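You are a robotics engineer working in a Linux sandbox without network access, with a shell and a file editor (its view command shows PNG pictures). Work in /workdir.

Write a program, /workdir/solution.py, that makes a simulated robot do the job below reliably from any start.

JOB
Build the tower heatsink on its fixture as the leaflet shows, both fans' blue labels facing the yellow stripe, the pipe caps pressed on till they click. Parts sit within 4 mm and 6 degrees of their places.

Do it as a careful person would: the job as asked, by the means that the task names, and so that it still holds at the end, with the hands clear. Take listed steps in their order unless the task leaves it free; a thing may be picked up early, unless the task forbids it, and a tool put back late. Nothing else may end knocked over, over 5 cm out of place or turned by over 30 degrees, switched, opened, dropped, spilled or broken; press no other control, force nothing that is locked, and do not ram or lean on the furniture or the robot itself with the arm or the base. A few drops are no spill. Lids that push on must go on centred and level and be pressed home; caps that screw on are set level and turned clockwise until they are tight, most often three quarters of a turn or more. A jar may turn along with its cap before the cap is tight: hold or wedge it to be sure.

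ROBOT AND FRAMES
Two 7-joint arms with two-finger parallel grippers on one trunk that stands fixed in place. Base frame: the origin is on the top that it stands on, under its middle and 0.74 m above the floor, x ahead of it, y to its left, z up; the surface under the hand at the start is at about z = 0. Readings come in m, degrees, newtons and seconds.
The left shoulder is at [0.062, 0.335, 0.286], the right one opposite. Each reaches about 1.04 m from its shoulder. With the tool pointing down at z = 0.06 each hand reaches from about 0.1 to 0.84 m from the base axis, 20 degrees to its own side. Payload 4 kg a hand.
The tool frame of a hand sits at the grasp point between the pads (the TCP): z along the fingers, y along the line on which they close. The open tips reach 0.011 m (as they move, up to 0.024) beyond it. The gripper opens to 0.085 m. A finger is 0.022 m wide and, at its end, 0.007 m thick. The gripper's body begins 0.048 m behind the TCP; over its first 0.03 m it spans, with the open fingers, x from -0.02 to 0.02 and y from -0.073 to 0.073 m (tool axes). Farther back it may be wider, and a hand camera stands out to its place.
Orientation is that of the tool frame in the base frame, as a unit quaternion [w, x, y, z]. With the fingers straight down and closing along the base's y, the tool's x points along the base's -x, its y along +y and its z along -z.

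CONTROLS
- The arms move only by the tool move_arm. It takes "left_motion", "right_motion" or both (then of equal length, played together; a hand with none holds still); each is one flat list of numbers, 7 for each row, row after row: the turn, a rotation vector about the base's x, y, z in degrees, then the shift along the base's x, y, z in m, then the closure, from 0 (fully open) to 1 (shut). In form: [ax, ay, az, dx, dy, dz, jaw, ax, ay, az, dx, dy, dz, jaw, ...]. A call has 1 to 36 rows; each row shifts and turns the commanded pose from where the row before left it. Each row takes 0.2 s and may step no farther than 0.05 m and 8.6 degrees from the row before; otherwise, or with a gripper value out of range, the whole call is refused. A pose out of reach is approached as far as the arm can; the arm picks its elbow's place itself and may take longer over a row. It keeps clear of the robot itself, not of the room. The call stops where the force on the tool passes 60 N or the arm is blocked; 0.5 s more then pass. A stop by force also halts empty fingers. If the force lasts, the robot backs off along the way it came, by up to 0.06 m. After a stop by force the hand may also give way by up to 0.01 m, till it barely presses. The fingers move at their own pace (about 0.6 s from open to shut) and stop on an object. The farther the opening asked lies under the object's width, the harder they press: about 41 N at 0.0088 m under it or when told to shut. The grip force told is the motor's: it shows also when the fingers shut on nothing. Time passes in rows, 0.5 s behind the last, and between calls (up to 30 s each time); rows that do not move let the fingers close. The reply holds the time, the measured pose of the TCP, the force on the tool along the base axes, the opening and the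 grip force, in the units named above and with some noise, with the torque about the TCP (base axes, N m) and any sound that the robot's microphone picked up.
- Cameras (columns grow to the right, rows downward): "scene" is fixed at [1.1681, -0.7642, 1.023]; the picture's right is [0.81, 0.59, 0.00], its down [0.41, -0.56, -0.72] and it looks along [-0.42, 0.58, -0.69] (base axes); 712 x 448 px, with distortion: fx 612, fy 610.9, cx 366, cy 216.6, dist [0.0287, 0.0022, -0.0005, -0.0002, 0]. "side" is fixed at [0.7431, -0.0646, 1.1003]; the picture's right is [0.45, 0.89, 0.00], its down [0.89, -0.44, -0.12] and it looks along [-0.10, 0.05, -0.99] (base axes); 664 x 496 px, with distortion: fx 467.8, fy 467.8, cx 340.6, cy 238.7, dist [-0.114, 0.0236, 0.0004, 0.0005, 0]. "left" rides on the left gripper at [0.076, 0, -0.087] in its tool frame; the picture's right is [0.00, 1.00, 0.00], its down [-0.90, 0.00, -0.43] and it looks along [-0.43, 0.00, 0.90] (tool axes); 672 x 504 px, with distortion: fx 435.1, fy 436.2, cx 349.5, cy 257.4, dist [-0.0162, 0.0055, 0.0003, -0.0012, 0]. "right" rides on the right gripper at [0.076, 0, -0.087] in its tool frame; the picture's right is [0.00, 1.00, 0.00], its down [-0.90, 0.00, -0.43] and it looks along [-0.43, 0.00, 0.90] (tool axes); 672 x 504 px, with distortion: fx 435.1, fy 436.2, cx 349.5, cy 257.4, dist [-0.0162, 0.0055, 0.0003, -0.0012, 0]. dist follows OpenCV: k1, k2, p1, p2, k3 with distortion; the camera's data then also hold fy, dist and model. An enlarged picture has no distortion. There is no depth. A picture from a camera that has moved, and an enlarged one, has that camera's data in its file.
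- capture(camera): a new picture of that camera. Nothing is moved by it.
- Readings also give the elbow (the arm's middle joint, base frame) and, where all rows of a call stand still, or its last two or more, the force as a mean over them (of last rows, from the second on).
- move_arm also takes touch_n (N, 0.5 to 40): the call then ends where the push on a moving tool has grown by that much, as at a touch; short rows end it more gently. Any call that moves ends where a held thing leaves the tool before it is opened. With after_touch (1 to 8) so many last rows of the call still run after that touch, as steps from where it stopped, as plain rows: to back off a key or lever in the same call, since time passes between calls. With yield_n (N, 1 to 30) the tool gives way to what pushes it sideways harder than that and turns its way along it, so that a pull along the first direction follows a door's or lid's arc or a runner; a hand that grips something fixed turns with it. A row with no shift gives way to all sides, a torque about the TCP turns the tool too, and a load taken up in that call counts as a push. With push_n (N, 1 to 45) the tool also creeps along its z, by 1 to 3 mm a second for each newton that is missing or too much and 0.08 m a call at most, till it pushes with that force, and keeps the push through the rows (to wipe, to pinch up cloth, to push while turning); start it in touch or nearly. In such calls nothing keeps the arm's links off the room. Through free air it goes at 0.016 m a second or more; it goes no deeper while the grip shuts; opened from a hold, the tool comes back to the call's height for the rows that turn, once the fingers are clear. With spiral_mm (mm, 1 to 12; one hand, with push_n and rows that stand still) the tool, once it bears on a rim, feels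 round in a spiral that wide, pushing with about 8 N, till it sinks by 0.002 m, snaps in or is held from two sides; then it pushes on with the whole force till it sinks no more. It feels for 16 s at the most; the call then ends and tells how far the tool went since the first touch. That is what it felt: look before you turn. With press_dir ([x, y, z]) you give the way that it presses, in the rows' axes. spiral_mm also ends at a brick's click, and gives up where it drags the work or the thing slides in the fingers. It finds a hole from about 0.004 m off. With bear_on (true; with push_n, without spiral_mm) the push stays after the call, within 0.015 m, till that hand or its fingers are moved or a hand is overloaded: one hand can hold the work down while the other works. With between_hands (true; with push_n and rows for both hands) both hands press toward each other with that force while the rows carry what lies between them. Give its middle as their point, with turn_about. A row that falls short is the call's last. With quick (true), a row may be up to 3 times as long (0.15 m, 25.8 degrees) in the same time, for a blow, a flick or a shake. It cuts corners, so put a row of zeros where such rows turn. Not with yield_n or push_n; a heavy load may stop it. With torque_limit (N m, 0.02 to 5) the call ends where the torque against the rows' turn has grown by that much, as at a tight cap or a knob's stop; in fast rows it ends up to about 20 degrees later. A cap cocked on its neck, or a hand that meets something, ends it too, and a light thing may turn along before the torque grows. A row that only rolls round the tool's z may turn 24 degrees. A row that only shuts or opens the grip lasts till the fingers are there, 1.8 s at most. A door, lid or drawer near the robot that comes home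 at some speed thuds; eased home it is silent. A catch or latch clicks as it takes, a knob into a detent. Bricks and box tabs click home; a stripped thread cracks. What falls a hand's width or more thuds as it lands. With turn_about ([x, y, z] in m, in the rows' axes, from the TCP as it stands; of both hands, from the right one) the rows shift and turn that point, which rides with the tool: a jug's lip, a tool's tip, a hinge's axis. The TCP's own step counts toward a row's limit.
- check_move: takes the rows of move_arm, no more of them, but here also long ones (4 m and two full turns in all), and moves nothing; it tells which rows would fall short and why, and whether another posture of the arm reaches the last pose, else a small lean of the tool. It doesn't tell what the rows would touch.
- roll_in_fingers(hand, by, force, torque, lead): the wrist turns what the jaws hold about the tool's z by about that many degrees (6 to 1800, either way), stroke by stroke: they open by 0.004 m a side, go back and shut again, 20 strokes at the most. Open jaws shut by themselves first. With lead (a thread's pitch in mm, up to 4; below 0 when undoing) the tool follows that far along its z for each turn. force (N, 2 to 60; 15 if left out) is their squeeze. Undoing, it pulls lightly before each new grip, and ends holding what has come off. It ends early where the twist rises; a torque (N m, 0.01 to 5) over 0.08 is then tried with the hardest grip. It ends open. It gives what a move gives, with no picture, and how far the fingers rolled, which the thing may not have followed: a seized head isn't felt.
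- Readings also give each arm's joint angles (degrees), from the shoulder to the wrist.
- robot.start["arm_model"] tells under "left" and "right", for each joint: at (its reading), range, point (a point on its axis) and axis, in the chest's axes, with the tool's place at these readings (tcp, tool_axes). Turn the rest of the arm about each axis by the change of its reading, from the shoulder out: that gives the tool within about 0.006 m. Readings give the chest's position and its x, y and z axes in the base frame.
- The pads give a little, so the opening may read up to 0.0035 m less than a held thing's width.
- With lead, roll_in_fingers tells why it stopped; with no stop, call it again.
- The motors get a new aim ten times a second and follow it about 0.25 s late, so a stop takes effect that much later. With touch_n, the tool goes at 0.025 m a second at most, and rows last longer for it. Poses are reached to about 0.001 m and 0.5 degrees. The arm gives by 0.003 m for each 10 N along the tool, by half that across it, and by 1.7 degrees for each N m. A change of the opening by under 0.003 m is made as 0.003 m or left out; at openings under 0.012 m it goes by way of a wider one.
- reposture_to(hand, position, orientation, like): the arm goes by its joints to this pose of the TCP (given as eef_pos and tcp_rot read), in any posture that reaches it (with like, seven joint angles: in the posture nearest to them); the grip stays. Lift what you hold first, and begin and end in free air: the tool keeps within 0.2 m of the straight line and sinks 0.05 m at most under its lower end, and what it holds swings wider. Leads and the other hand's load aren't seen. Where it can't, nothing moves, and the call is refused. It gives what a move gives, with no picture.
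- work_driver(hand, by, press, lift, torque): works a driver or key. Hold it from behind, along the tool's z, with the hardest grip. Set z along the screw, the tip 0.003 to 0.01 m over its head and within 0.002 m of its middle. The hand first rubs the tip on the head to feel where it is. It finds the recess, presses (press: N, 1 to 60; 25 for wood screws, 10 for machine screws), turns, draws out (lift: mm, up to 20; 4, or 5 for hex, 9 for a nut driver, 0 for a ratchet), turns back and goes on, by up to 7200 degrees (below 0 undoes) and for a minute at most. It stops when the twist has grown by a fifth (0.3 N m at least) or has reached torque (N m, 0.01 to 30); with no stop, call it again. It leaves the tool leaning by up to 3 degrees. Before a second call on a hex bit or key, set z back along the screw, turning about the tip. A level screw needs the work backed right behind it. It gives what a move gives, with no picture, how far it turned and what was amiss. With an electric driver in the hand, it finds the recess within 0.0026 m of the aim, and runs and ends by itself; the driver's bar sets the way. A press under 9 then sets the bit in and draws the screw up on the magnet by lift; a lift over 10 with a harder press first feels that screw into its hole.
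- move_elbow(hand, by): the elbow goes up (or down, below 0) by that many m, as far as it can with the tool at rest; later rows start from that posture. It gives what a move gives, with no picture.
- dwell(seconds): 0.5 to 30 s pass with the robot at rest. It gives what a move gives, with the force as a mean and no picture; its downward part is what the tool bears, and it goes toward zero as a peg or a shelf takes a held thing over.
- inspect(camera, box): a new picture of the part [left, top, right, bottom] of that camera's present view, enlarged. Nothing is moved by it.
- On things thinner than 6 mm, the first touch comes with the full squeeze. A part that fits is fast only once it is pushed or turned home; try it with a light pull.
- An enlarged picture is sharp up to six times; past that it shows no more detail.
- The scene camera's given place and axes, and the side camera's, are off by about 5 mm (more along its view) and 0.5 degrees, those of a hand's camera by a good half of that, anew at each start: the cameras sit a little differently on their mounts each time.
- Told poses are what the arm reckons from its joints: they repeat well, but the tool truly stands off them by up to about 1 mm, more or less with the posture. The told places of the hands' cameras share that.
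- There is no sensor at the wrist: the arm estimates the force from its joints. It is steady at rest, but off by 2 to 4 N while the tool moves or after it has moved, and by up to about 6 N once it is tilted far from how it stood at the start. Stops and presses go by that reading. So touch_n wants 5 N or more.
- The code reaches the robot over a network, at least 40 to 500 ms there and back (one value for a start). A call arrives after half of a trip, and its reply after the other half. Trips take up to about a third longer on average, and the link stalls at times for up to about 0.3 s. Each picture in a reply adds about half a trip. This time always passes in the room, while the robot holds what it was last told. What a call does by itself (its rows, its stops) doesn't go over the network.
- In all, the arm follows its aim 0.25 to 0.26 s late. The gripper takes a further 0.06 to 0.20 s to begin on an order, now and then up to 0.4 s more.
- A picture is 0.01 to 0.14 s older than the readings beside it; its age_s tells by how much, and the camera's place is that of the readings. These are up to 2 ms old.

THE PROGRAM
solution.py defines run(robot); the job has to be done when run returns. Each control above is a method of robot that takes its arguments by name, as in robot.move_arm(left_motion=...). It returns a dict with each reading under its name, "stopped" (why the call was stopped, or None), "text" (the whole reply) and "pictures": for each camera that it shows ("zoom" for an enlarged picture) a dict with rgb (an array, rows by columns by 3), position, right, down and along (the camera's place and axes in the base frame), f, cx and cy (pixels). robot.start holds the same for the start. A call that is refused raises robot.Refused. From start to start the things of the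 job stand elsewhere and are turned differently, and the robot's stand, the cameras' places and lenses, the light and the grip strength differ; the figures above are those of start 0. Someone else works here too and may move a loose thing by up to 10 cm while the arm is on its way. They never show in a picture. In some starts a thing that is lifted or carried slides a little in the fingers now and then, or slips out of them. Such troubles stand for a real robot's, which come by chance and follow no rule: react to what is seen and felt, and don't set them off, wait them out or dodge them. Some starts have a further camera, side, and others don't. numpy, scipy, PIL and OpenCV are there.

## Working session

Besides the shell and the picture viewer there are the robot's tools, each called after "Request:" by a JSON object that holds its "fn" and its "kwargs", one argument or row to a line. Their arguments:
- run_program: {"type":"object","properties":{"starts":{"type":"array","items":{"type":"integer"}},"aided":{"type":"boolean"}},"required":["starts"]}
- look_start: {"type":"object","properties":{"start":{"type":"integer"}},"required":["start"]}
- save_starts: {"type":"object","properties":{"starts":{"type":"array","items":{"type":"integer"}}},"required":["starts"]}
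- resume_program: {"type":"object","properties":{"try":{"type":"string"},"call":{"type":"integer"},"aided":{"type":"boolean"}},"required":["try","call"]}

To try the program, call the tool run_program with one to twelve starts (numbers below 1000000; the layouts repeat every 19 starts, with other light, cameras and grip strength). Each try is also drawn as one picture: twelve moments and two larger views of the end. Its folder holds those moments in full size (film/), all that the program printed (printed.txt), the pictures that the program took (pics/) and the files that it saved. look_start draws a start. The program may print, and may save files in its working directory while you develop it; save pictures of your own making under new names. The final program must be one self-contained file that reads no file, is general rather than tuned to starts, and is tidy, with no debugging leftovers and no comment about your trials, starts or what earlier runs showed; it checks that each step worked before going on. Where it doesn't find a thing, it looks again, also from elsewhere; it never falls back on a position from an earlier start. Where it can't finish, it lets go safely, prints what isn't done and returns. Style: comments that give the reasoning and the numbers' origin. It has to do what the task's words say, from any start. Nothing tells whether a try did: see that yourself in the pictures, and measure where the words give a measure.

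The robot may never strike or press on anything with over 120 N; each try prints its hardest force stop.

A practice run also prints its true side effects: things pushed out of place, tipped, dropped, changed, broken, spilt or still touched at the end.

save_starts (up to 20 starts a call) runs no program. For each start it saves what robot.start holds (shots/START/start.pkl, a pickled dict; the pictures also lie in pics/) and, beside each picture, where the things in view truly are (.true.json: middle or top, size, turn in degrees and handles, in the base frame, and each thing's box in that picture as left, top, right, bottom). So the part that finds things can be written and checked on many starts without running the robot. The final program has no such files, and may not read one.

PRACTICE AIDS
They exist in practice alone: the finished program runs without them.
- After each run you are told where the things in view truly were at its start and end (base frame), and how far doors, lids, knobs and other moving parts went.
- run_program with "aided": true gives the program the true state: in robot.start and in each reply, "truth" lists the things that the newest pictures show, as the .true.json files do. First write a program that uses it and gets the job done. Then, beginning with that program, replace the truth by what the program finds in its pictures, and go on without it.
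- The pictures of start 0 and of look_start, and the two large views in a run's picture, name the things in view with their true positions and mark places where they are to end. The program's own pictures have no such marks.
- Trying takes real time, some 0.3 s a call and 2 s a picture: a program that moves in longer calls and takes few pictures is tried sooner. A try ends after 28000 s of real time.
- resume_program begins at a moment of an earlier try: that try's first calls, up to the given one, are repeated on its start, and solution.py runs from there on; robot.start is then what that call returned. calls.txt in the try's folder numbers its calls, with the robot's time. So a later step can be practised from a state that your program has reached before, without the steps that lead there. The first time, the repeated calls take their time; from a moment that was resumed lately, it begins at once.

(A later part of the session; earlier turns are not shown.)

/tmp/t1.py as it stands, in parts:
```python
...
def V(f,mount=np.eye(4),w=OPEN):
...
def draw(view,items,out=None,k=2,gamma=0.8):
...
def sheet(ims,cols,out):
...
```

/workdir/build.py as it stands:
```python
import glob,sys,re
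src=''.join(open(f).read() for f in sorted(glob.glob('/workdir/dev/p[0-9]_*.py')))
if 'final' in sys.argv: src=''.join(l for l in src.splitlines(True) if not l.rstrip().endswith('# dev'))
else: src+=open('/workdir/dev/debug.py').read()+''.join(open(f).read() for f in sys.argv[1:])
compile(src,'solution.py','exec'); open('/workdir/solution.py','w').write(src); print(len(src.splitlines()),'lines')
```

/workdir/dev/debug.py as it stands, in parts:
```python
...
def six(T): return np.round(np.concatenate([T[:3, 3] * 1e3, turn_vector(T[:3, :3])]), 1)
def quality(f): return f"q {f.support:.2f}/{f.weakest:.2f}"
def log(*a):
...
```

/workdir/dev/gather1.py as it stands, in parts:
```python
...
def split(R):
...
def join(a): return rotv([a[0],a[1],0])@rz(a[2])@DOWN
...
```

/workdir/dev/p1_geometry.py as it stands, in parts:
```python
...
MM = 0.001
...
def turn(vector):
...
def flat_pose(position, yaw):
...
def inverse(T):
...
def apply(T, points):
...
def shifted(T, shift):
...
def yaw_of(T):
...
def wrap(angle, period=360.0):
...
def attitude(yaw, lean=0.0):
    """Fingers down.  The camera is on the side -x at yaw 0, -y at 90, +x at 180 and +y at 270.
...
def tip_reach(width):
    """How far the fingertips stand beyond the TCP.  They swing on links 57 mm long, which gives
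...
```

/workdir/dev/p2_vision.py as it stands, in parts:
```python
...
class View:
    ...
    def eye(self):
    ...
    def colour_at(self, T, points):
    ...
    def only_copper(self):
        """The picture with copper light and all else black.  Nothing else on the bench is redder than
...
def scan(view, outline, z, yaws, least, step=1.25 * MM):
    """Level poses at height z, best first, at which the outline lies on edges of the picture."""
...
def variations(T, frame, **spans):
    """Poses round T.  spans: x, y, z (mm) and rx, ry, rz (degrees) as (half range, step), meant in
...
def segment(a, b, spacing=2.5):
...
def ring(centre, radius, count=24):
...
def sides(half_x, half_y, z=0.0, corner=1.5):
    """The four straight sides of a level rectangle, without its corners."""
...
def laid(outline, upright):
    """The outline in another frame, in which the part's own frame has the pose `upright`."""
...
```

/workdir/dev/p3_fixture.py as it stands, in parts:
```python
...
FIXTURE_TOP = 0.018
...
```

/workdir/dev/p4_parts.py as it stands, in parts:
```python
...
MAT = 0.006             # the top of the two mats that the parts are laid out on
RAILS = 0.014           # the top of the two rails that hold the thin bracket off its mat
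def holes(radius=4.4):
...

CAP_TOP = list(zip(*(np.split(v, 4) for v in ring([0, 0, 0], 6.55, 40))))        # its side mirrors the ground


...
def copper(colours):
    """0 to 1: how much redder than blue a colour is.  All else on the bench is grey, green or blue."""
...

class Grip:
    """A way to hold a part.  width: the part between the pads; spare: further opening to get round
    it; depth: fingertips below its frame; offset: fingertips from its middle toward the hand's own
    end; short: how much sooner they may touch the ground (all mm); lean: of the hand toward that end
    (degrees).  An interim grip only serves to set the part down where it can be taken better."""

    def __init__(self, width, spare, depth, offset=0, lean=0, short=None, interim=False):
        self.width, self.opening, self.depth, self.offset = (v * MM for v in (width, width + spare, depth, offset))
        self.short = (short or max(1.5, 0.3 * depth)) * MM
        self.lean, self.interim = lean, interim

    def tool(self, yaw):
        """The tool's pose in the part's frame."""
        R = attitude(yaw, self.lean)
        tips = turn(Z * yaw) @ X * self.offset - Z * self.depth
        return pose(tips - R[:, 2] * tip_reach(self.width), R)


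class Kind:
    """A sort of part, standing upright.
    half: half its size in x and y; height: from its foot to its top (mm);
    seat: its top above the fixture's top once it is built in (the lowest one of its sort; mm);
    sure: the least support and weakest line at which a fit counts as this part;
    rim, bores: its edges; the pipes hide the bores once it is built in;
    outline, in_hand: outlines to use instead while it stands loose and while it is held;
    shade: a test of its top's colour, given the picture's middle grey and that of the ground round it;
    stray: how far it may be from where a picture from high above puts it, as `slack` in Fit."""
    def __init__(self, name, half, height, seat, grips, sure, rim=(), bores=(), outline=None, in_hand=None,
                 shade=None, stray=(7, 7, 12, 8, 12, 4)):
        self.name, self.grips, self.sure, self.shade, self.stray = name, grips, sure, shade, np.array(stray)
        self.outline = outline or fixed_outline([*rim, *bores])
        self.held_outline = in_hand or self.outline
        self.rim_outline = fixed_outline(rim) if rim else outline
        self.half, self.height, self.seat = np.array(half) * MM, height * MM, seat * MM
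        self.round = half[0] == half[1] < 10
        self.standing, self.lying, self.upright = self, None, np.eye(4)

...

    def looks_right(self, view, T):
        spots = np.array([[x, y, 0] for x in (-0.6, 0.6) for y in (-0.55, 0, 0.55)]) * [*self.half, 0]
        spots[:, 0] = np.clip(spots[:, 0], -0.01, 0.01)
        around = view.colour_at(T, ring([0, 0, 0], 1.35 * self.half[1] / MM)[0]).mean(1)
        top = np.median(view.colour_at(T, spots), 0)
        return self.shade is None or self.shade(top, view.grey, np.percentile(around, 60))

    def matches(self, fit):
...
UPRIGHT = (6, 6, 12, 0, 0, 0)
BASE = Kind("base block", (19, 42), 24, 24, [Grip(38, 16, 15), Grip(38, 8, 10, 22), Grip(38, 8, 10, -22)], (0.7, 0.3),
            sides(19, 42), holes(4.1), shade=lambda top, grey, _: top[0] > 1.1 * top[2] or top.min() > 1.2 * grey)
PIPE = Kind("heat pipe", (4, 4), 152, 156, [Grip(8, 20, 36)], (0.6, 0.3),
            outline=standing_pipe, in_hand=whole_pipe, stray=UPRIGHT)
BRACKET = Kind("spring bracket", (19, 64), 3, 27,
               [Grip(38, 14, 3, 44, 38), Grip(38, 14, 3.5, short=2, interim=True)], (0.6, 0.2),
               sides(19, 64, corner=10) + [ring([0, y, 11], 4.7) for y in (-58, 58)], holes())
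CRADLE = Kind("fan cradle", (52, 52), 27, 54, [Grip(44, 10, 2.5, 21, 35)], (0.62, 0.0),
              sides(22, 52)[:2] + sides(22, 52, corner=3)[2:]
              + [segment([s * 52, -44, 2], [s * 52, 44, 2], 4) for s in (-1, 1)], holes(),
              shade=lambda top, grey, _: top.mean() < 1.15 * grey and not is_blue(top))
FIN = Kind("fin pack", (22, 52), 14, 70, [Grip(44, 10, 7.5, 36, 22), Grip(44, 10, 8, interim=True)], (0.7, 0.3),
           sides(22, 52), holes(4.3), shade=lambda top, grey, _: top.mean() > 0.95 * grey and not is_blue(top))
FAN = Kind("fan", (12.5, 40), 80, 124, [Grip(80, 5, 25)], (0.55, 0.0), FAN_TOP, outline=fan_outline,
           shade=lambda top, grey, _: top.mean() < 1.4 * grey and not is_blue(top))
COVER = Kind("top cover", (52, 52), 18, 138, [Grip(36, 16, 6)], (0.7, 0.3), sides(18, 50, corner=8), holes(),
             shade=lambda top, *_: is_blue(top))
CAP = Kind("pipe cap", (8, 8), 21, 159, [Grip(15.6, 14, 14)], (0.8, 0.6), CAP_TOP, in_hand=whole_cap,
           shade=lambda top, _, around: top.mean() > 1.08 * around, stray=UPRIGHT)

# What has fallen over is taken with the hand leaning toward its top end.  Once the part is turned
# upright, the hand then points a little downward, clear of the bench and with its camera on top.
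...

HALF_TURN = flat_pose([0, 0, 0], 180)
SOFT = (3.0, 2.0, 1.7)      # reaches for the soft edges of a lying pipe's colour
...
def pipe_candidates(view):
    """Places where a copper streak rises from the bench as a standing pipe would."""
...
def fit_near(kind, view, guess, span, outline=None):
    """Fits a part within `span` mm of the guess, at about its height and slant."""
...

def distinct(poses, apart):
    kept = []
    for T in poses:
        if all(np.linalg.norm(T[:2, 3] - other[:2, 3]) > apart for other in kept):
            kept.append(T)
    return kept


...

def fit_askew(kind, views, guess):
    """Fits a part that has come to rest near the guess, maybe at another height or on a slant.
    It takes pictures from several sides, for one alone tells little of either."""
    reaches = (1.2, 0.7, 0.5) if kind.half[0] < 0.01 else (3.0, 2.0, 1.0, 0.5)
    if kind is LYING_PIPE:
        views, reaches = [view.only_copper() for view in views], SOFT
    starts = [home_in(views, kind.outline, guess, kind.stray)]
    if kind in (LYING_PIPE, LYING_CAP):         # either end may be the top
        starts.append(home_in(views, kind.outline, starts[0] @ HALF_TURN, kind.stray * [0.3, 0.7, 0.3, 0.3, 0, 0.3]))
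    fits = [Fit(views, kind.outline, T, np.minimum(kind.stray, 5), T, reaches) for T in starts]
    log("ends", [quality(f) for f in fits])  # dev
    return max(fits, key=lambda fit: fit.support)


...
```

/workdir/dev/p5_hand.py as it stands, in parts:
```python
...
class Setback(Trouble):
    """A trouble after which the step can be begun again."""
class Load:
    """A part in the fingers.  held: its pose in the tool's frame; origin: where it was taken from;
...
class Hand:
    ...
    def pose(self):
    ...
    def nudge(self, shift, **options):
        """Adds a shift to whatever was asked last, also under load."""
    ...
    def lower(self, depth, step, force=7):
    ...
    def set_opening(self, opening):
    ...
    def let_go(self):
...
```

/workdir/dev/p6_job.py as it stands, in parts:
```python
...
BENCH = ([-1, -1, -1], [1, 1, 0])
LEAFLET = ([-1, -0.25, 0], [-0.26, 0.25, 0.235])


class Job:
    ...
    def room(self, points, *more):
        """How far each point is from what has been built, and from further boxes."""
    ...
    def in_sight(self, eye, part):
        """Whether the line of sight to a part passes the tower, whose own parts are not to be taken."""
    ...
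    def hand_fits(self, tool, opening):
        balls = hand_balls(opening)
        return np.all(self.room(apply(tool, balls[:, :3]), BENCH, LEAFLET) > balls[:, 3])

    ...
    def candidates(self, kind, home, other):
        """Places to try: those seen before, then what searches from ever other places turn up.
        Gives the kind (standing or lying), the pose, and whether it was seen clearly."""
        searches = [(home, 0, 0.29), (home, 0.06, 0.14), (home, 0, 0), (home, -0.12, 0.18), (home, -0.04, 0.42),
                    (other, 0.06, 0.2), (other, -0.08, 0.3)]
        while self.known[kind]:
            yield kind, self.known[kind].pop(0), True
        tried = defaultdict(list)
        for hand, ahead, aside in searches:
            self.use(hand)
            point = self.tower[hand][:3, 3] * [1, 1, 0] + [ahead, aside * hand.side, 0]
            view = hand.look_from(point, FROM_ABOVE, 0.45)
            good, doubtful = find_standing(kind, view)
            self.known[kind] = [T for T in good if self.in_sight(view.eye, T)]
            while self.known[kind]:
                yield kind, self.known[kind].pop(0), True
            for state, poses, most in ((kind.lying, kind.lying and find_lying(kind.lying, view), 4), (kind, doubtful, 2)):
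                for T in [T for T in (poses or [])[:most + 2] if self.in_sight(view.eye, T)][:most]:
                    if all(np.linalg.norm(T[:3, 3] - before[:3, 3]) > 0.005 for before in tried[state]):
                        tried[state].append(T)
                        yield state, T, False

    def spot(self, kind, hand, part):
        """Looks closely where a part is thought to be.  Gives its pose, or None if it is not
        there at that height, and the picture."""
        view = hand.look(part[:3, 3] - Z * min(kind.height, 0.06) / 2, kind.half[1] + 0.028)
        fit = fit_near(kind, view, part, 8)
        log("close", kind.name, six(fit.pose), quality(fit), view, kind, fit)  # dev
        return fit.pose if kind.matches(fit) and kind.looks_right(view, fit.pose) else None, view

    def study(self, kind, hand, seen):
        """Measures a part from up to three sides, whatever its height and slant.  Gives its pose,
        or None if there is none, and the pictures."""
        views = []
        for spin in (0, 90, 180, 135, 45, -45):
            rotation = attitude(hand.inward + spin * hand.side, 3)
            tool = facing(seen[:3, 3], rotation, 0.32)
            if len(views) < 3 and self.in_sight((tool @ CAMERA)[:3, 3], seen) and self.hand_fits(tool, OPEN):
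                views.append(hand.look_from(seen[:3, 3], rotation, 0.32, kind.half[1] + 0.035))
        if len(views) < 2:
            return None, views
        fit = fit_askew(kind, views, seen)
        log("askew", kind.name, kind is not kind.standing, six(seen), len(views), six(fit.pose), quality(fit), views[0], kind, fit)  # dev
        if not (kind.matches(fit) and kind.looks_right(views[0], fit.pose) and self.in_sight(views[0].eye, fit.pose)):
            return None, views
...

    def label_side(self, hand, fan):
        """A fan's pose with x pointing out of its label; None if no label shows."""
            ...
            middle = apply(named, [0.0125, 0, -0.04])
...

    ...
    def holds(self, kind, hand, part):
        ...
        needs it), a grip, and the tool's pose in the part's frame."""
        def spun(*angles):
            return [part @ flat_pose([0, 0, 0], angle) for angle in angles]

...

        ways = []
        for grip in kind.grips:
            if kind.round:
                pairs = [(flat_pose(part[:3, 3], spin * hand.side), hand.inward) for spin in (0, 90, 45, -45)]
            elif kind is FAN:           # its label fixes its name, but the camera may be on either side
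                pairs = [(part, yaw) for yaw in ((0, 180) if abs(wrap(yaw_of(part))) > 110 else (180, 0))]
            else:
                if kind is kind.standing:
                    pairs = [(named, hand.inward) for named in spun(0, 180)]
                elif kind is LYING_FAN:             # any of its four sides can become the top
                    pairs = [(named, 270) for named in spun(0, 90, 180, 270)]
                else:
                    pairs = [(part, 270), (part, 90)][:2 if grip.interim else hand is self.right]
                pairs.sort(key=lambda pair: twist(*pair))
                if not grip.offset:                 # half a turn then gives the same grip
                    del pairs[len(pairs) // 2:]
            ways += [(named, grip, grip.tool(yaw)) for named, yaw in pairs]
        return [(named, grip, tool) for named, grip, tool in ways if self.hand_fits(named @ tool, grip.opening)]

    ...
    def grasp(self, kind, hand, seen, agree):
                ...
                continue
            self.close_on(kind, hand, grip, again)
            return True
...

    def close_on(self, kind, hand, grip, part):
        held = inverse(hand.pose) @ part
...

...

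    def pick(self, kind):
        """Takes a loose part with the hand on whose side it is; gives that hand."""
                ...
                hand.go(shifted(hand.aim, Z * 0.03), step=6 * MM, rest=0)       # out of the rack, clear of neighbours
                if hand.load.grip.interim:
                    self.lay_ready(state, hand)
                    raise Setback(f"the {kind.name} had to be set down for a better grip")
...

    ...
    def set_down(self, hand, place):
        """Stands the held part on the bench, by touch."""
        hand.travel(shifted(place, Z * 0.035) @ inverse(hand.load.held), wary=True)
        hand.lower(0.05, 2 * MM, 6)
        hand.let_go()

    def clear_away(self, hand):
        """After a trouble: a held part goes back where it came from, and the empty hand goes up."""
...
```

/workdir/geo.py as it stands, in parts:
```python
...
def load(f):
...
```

View /tmp/m.png

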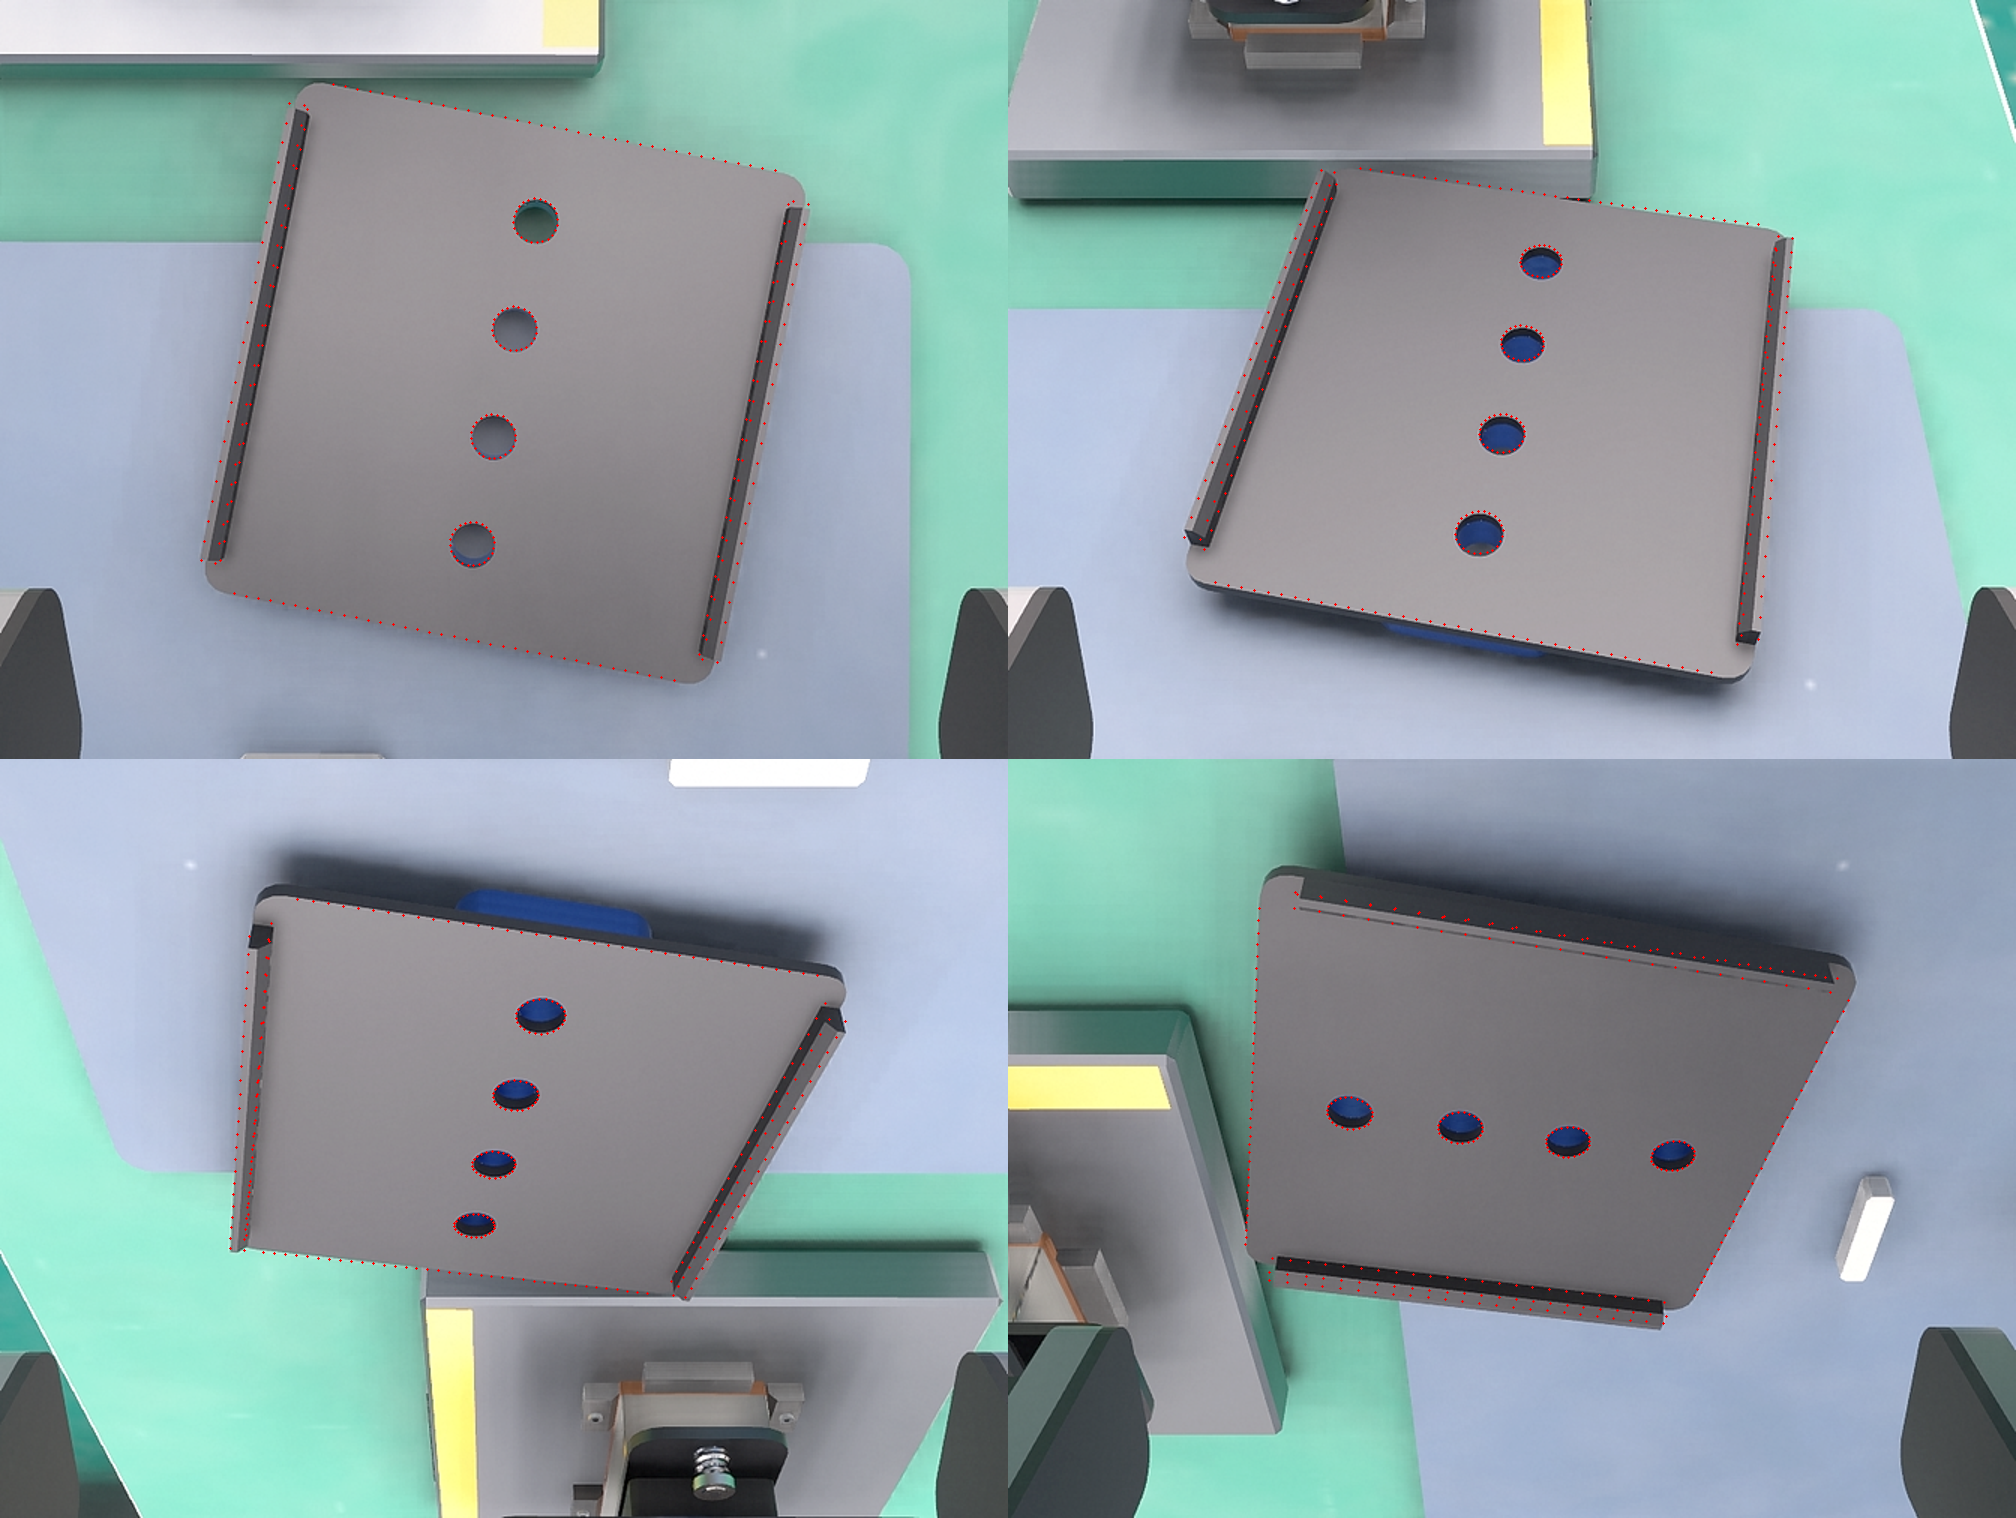

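```bash
cd /workdir && rm -rf old/dev_027 && cp -r dev old/dev_027 && python3 - <<'E'
def sub(f,a,b):
    s=open(f).read(); assert s.count(a)==1,(f,a,s.count(a)); open(f,'w').write(s.replace(a,b))
def between(f,a,b,new):
    s=open(f).read(); i=s.index(a); j=s.index(b,i); open(f,'w').write(s[:i]+new+s[j:])
J='dev/p6_job.py'; H='dev/p5_hand.py'; P='dev/p4_parts.py'
between(P,'class Grip:','class Kind:','''class Grip:
    """A way to hold a part.  width: the part between the pads; spare: further opening to get round
    it; depth: fingertips below its frame; offset: fingertips from its middle toward the hand's own
    end; across: and to one side; short: how much sooner they may touch the ground (all mm); lean: of
    the hand toward that end (degrees).
    A grip with `then` only serves to set the part down so that it can be taken better.  For that the
    hand leans outward by the first angle, with its camera turned from the top by the second."""

    def __init__(self, width, spare, depth, offset=0, lean=0, across=0, short=None, then=None):
        self.width, self.opening, self.depth = width * MM, (width + spare) * MM, depth * MM
        self.tips = np.array([offset, across, -depth]) * MM
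        self.short = (short or max(1.5, 0.3 * depth)) * MM
        self.lean, self.then = lean, then

    def tool(self, yaw):
        """The tool's pose in the part's frame."""
        R = attitude(yaw, self.lean)
        return pose(turn(Z * yaw) @ self.tips - R[:, 2] * tip_reach(self.width), R)


def shifting(width, spare, depth, *offsets, short=None):
    """Upright grips that move a part, as it is, to where there is more room."""
    return [Grip(width, spare, depth, offset, short=short, then=(0, 0)) for offset in (0, *offsets)]


''')
between(P,'''        self.standing, self.lying, self.upright''','''    def looks_right''','''        self.standing, self.upright, self.fallen = self, np.eye(4), []

    def after_a_fall(self, half, height, grips, sure, upright=np.eye(4), outline=None, **more):
        """The same part resting on another side, with a frame of its own that has z up.  `upright` is
        the standing part's frame in that one, needed where it is built in without being set down."""
        state = Kind(self.name, half, height, 0, grips, sure, outline=outline and laid(outline, upright), **more)
        state.standing, state.upright = self, upright
        self.fallen.append(state)
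        return state

''')
sub(P,'[Grip(38, 14, 3, 44, 38), Grip(38, 14, 3.5, short=2, interim=True)], (0.6, 0.2),','[Grip(38, 14, 3, 44, 38), *shifting(38, 14, 3.5, 30, -30, short=2)], (0.6, 0.2),')
sub(P,'[Grip(44, 10, 2.5, 21, 35)], (0.62, 0.0),','[Grip(44, 10, 2.5, 21, 35), *shifting(44, 10, 12, 20, -20)], (0.62, 0.0),')
sub(P,'[Grip(44, 10, 7.5, 36, 22), Grip(44, 10, 8, interim=True)], (0.7, 0.3),','[Grip(44, 10, 7.5, 36, 22), *shifting(44, 10, 8, 38, -38)], (0.7, 0.3),')
sub(P,'''138, [Grip(36, 16, 6)], (0.7, 0.3), sides(18, 50, corner=8), holes(),
             shade''','''138, [Grip(36, 16, 6), *shifting(36, 10, 6, 30, -30)], (0.7, 0.3),
             sides(18, 50, corner=8), holes(), shade''')
between(P,'# What has fallen over is taken','HALF_TURN =','''# A lying pipe, cap or fan is taken with the hand leaning toward its top end.  Once the part is turned
# upright, the hand then points a little downward, clear of the bench and with its camera on top.
LYING_PIPE = PIPE.after_a_fall(
    (4, 76), 4, [Grip(8, 16, 2.6, -16, -15, short=3), *shifting(8, 16, 5, 45, short=3)], (0.54, 0.5),
    pose(Y * 0.076, turn(X * -90)), pipe_side, rim=sides(3.7, 74)[:2], stray=(6, 18, 12, 9, 0, 3))
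LYING_CAP = CAP.after_a_fall(
    (7.8, 10.5), 7.8, [Grip(15.6, 12, 2.5, -3.5, -20, short=2), *shifting(15.6, 12, 5, short=3)], (0.7, 0.4),
    pose(Y * 0.0105, turn(X * -90)), cap_side, rim=sides(7.8, 10.5), shade=CAP.shade, stray=(6, 6, 10, 4, 0, 10))
LYING_FAN = FAN.after_a_fall(
    (40, 40), 25, [Grip(80, 5, 16, -15, -20, then=(70, 0)), *shifting(80, 5, 12)], (0.6, 0.2),
    rim=sides(40, 40, corner=6) + [ring([0, 0, 0], 15, 32)],
    bores=[ring([x, y, 0], 2.2, 8) for x in (-34.6, 34.6) for y in (-34.6, 34.6)], stray=(7, 7, 10, 10, 10, 4))

# The others are stood on the bench leaning past their balance, and tip onto the right side when let
# go: by 50 degrees from an edge, and by 55 + 62 degrees from upside down.  The cover is too wide for
# the fingers and is then pinched by one of its lips, which are 3 mm thick and 6 mm high.
TIP, FLIP = (50, 90), (62, 180)
FIN.after_a_fall((7, 52), 44, [Grip(14, 14, 14, offset, then=TIP) for offset in (0, 25)], (0.8, 0.5), rim=sides(7, 52))
BASE.after_a_fall((12, 42), 38, [Grip(24, 14, 14, then=TIP)], (0.8, 0.5), rim=sides(12, 42))
BASE.after_a_fall((19, 42), 24, [Grip(38, 12, 8, 22, 55, then=FLIP)], (0.8, 0.5), rim=sides(19, 42),
                  shade=lambda top, *_: copper(top) > 0.5)
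BRACKET.after_a_fall((19, 64), 14, [Grip(38, 14, 2, 44, 55, then=FLIP)], (0.7, 0.3),
                     rim=sides(19, 64, corner=10), bores=holes())
COVER.after_a_fall((52, 52), 12, [Grip(3, 14, -8, 30, 55, across, then=FLIP) for across in (-50, 50)], (0.7, 0.3),
                   rim=sides(52, 52, corner=7)[2:] + sides(51.7, 47, 6)[:2], bores=holes(), shade=CRADLE.shade)
CAP.after_a_fall((8, 8), 21, [Grip(15.6, 14, 9, then=(60, 0))], (0.8, 0.6),
                 rim=quarters(7.6) + quarters(4.3), stray=UPRIGHT)

''')
sub(P,'''CAP_TOP = list(zip(*(np.split(v, 4) for v in ring([0, 0, 0], 6.55, 40))))        # its side mirrors the ground
''','''def quarters(radius):
    return list(zip(*(np.split(v, 4) for v in ring([0, 0, 0], radius, 40))))


CAP_TOP = quarters(6.55)        # its side mirrors the ground
''')
between(P,'def distinct(','def fit_askew(','''def lying_pipe_candidates(view):
    """Poses along which the picture is copper, with the share of the length that is."""
    view, axis = view.only_copper(), segment([0, -82, 0], [0, 82, 0])[0]
    guesses = scan(view, LYING_PIPE.rim_outline, MAT + LYING_PIPE.height, np.arange(0, 180, 1.5), 0.15)[:30]
    guesses = [slid for T in guesses for slid in variations(T, T, y=(60, 4))]       # its flanks do not fix it lengthwise
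    shares = [np.average(view.colour_at(T, axis)[:, 0] > 25, weights=0.2 - np.abs(axis[:, 1])) for T in guesses]
    return [(share, T) for share, T in zip(shares, guesses) if share > 0.55]


def find(kind, view):
    """Parts of this kind in a picture from high above, best first: how well each fits, and its pose.
    A level one that is in full sight gets over 0.62, one that is askew still about 0.4."""
    if kind is LYING_PIPE:
        found, apart = sorted(lying_pipe_candidates(view), key=lambda pair: -pair[0]), 0.075
    else:
        if kind is PIPE:
            guesses = pipe_candidates(view)
        else:
            outline, z = kind.rim_outline if kind is LYING_CAP else kind.outline, RAILS if kind is BRACKET else MAT
            guesses = scan(view, outline, z + kind.height, [0] if kind.round else np.arange(0, 180, 3), 0.25)
        guesses = [T for T in guesses[:60] if kind.looks_right(view, T)]
        fits = sorted((fit_near(kind, view, T, 4) for T in guesses[:12]), key=lambda fit: -fit.support - 0.3 * fit.weakest)
        for fit in fits[:4]: log("survey", kind.name, kind.half / MM, six(fit.pose), quality(fit))  # dev
        found, apart = [(fit.support, fit.pose) for fit in fits if fit.support > 0.38], 1.8 * kind.half[0]
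    kept = []
    for support, T in found:
        if all(np.linalg.norm(T[:2, 3] - other[:2, 3]) > apart for _, other in kept):
            kept.append((support, T))
    return kept


''')
between(J,'''            good, doubtful = find_standing''','''    def spot(''','''            found = [(support, kind, T) for support, T in find(kind, view) if self.in_sight(view.eye, T)]
            self.known[kind] = [T for support, _, T in found if support > 0.62]
            doubtful = [sighting for sighting in found if sighting[0] <= 0.62]
            while self.known[kind]:
                yield kind, self.known[kind].pop(0), True
            for state in kind.fallen:
                doubtful += [(support, state, T) for support, T in find(state, view) if self.in_sight(view.eye, T)]
            for _, state, T in sorted(doubtful, key=lambda sighting: -sighting[0])[:5]:
                if all(np.linalg.norm(T[:3, 3] - before[:3, 3]) > 0.005 for before in tried[state]):
                    tried[state].append(T)
                    yield state, T, False

''')
sub(J,'Gives the kind (standing or lying), the pose','Gives the kind (standing or fallen), the pose')
between(J,'''        if not (kind.matches(fit) and kind.looks_right(views[0]''','''    def label_side''','''        sunk = self.tower[hand][2, 3] - FIXTURE_TOP + kind.height - fit.pose[2, 3]       # into the bench
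        if kind.matches(fit) and sunk < 0.005 and kind.looks_right(views[0], fit.pose) and self.in_sight(views[0].eye, fit.pose):
            return shifted(fit.pose, Z * max(0.0, sunk)), views
        return None, views

''')
between(J,'''        def spun(*angles):''','''        return [(named, grip, tool) for''','''        ways = []
        for grip in kind.grips:
            if kind.round:
                pairs = [(flat_pose(part[:3, 3], spin * hand.side), hand.inward) for spin in (0, 90, 45, -45)]
            elif kind is FAN:           # its label fixes its name, but the camera may be on either side
                pairs = [(part, yaw) for yaw in ((0, 180) if abs(wrap(yaw_of(part))) > 110 else (180, 0))]
            else:
                if kind in (LYING_PIPE, LYING_CAP):         # only the right arm can then bring it to the tower
                    pairs = [(part, 270), (part, 90)][:2 if grip.then else hand is self.right]
                else:
                    spins = range(0, 360, 90 if kind is LYING_FAN else 180)
                    pairs = [(part @ flat_pose([0, 0, 0], spin), hand.inward) for spin in spins]
                pairs.sort(key=lambda pair: abs(wrap(yaw_of(pair[0]) + pair[1] - hand.inward)))
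            ways += [(named, grip, grip.tool(yaw)) for named, yaw in pairs]
''')
sub(J,'self.close_on(kind, hand, grip, again)','self.close_on(kind, hand, again, grip, tool)')
between(J,'    def close_on(','    def pick(','''    def close_on(self, kind, hand, part, grip, tool):
        held = inverse(hand.pose) @ part
        held[1, 3] = inverse(tool)[1, 3]        # the pads centre it
        hand.set_opening(0)
        if abs(hand.width - grip.width) > 4 * MM:
            hand.set_opening(grip.opening)
            raise Setback(f"the fingers did not close on the {kind.name}")
        if not grip.then:
            kind, held, part = kind.standing, held @ kind.upright, part @ kind.upright
        hand.load = Load(kind, grip, held, part)

    def lay_ready(self, hand):
        """Sets the held part down where there is room for its proper grip: on the bench between the
        fixture and the leaflet, but the thin bracket jutting out over the fixture's corner."""
        load, kind, (lean, spin) = hand.load, hand.load.kind, hand.load.grip.then
        rest = pose(rotation=turn(X * -lean * hand.side) @ attitude(hand.inward + spin * hand.side)) @ load.held
        corners = np.array([[x, y, z] for x in (-1, 1) for y in (-1, 1) for z in (-1, 0)]) * [*kind.half, kind.height]
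        corners = apply(rest, corners)
        if lean:
            load.hang = np.linalg.norm(corners, axis=1).max()
        rest = shifted(rest, -np.array([*corners.mean(0)[:2], corners[:, 2].min()]))
        for aside in (0, 0.04, 0.08):
            spot = [-0.055, 0.062 * hand.side, 0] if kind is BRACKET else [-0.146, aside * hand.side, -FIXTURE_TOP]
            place = self.tower[hand] @ shifted(rest, spot)
            if self.hand_fits(place @ inverse(load.held), load.grip.opening):
                break
        self.set_down(hand, place)

''')
sub(J,'''                if hand.load.grip.interim:
                    self.lay_ready(state, hand)''','''                if hand.load.grip.then:
                    self.lay_ready(hand)''')
sub(J,'''        hand.lower(0.05, 2 * MM, 6)
        hand.let_go()
''','''        hand.lower(0.05, 2 * MM, 6)
        hand.let_go()
        hand.nudge(-0.04 * hand.pose[:3, 2], step=5 * MM)
''')
sub(J,'''LEAFLET = ([-1, -0.25, 0], [-0.26, 0.25, 0.235])
''','''LEAFLET = [([-1, -0.3, 0], [-0.22 - 0.75 * z, 0.3, z]) for z in np.arange(0.02, 0.25, 0.02)]       # it leans back
''')
sub(J,'BENCH, LEAFLET)','BENCH, *LEAFLET)')
E
python3 build.py; cat /tmp/t20.py; cat /tmp/t23.py
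```

```text
1470 lines
exec(open('/tmp/t1.py').read())
cases=[(2,34,'r'),(6,50,'r'),(13,35,'r'),(7,85,'r'),(2,46,'l'),(6,62,'l'),(13,47,'l'),(7,97,'l')]
ims=[]
for s,n,h in cases:
    v=V(f'/workdir/runs/016_start{s}/v{n:03d}.pkl'); items=[]
    for kind in ((PIPE,CAP) if h=='r' else (FAN,)):
        t=time.time(); g,d=find_standing(kind,v); t1=time.time(); L=find_lying(kind.lying,v); t2=time.time()
        print(s,kind.name,'%.1f %.1f s'%(t1-t,t2-t1),'good',[tuple(np.round(T[:2,3]*1e3).astype(int).tolist()) for T in g],'doubt',[tuple(np.round(T[:2,3]*1e3).astype(int).tolist()) for T in d[:3]],'\n     lying',[(*np.round(T[:2,3]*1e3).astype(int).tolist(),int(yaw_of(T))) for T in L[:5]])
        items+=[(kind.lying.rim_outline,T) for T in L[:3]]+[(kind.outline,T) for T in g]
    ims.append(draw(v,items,k=1.2))
sheet(ims[:4],2,'/tmp/a.png'); sheet(ims[4:],2,'/tmp/b.png')
exec(open('/tmp/t1.py').read())
import ast,re
want=sys.argv[1]; ims=[]
for r in ('021_start6','022_start13','023_start7','024_start2'):
    for l in open(f'/workdir/runs/{r}/log.txt'):
        m=re.match(r'STUDY (.*) (True|False) (\d+) (\d+) (\[.*\])',l)
        if m and m.group(1)==want and m.group(2)=='True':
            kind={'heat pipe':LYING_PIPE,'pipe cap':LYING_CAP,'fan':LYING_FAN}[want]
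            vs=[V(f'/workdir/runs/{r}/v{n:03d}.pkl') for n in range(int(m.group(3)),int(m.group(4))+1)]
            T=moves(np.array([ast.literal_eval(m.group(5))]))[0]
            t=time.time(); f=fit_askew(kind,vs,T); print(r,m.group(3),six(f.pose),quality(f),LOG[-1][1],'%.1fs'%(time.time()-t))
            if f.support>0.5:
                for v in vs:
                    I=draw(v,[(kind.outline,f.pose)],k=1)
                    ims.append(I.crop((206,122,466,382)) if kind is LYING_CAP else I.resize((448,336)))
sheet(ims,6 if want=='pipe cap' else 3,'/tmp/a.png')
if want=='heat pipe':
  for r,ns,p in (('025_start5',(46,47,48),[414,-137.7,10,0,0,18]),('025_start5',(73,74,75),[566.2,-80.1,10,0,0,0]),('025_start7',(42,43,44),[561.3,-194.9,10,0,0,10.5]),('021_start6',(8,9,10),[456.4,-267.6,10,0,0,15]),('024_start2',(5,6,7),[526.7,-165.2,10,0,0,169.5])):
    vs=[V(f'/workdir/runs/{r}/v{n:03d}.pkl') for n in ns]
    f=fit_askew(LYING_PIPE,vs,moves(np.array([p],float))[0]); print(r,six(f.pose),quality(f),LOG[-1][1],way_out(vs,f.pose)*1e3)
```

```bash
cd /workdir && cat > /tmp/t20.py <<'E'
exec(open('/tmp/t1.py').read())
cases=[('016_start2',34,(PIPE,CAP)),('016_start6',50,(PIPE,CAP)),('016_start13',35,(PIPE,CAP)),('016_start7',85,(PIPE,CAP)),('016_start2',46,(FAN,)),('016_start6',62,(FAN,)),('016_start13',47,(FAN,)),('016_start7',97,(FAN,)),
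 ('027_start102',66,(FIN,)),('027_start110',85,(COVER,)),('027_start110',86,(COVER,)),('026_start1',87,(FAN,)),('027_start110',14,(BASE,BRACKET))]
for r,n,kinds in cases:
    v=V(f'/workdir/runs/{r}/v{n:03d}.pkl')
    for kind in kinds:
        t=time.time(); F=[(s,i,T) for i,k in enumerate([kind]+kind.fallen) for s,T in find(k,v)]
        F.sort(key=lambda f:-f[0])
        print(r,kind.name,'%.0fs'%(time.time()-t),' '.join('%d:%.2f(%d,%d)'%(i,s,*T[:2,3]*1e3) for s,i,T in F[:9]))
vs=[V(f'/workdir/runs/027_start102/v{n:03d}.pkl') for n in (67,68,69)]
k=FIN.fallen[0]; f=fit_askew(k,vs,find(k,V('runs/027_start102/v066.pkl'))[0][1]); print(six(f.pose),quality(f)); ims=[draw(v,[(k.outline,f.pose)],k=1) for v in vs]
vs=[V(f'/workdir/runs/028_start110/v{n:03d}.pkl') for n in (1,3,4)]
k=COVER.fallen[0]; f=fit_askew(k,vs,find(k,V('runs/027_start110/v085.pkl'))[0][1]); print(six(f.pose),quality(f),k.looks_right(vs[0],f.pose)); ims+=[draw(v,[(k.outline,f.pose)],k=1) for v in vs]
sheet(ims,3,'/tmp/m.png')
E
python3 /tmp/t20.py
```

```text
016_start2 heat pipe 1s 1:0.89(528,-155) 1:0.80(519,-458) 0:0.71(515,-422) 0:0.68(515,-374) 0:0.45(550,-116)
016_start2 pipe cap 3s 0:1.00(585,-419) 0:1.00(538,-240) 0:1.00(586,-379) 0:1.00(583,-339) 1:0.75(622,-460) 1:0.75(622,-441) 1:0.73(622,-411) 0:0.57(529,-470) 2:0.54(518,-387)
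016_start6 heat pipe 1s 1:0.99(553,-220) 1:0.78(457,-269) 1:0.67(511,-420) 0:0.45(514,-290)
016_start6 pipe cap 3s 0:1.00(559,-391) 1:0.82(615,-414) 1:0.73(617,-365) 1:0.60(563,-295) 0:0.57(570,-160) 2:0.54(583,-185) 0:0.53(522,-422) 2:0.51(407,-317) 2:0.50(406,-339)
016_start13 heat pipe 2s 0:0.69(617,-324) 1:0.68(520,-472) 1:0.64(619,-321) 0:0.41(515,-443) 0:0.38(397,-292)
016_start13 pipe cap 4s 1:0.72(622,-411) 1:0.71(622,-461) 0:0.68(600,-299) 0:0.62(530,-470) 0:0.60(542,-216) 0:0.57(408,-240) 0:0.57(510,-470) 0:0.50(558,-342) 0:0.50(741,-133)
016_start7 heat pipe 1s 1:1.00(568,-150) 0:0.71(564,-411) 1:0.65(561,-227) 0:0.57(561,-190) 0:0.56(564,-293) 1:0.56(575,-74) 0:0.47(568,-146)
016_start7 pipe cap 3s 0:0.72(634,-288) 0:0.72(580,-418) 1:0.68(673,-363) 0:0.65(599,-236) 0:0.62(635,-329) 1:0.56(672,-411) 0:0.55(525,32) 0:0.53(574,33) 0:0.50(560,-418)
016_start2 fan 3s 0:0.94(528,184) 0:0.64(500,182) 0:0.48(561,295) 0:0.45(550,9)
016_start6 fan 3s 0:0.66(498,109) 1:0.62(498,376) 0:0.56(538,210) 0:0.49(475,211) 1:0.40(445,203)
016_start13 fan 3s 1:0.57(630,273) 0:0.52(538,163)
016_start7 fan 3s 1:0.45(434,173) 0:0.38(540,354) 1:0.38(585,362)
027_start102 fin pack 3s 1:0.57(549,87) 1:0.54(452,234) 0:0.49(429,235) 1:0.48(658,194)
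027_start110 top cover 2s 1:0.78(550,-193) 1:0.50(517,-53)
027_start110 top cover 2s 1:0.74(550,-193)
026_start1 fan 3s 1:0.59(616,17) 0:0.56(557,30) 0:0.39(498,314) 1:0.38(533,325)
027_start110 base block 3s 1:0.99(434,-245) 0:0.98(585,-244) 1:0.65(364,-243) 0:0.63(510,-225) 0:0.63(510,-269) 1:0.54(613,-221) 1:0.46(484,-167) 1:0.40(421,-460) 1:0.40(335,-243)
027_start110 spring bracket 3s 0:0.92(510,-244) 1:0.85(510,-244) 1:0.58(510,-201) 0:0.57(408,-400) 0:0.56(510,-200) 1:0.53(409,-400) 1:0.45(587,-264) 1:0.43(510,-289) 1:0.41(587,-220)
[437.5 234.2  48.6  -3.5   0.2 177.1] 0.78/0.80
[ 549.9 -194.6   18.6   -0.1   -0.6  168.9] 0.73/0.50 True
```

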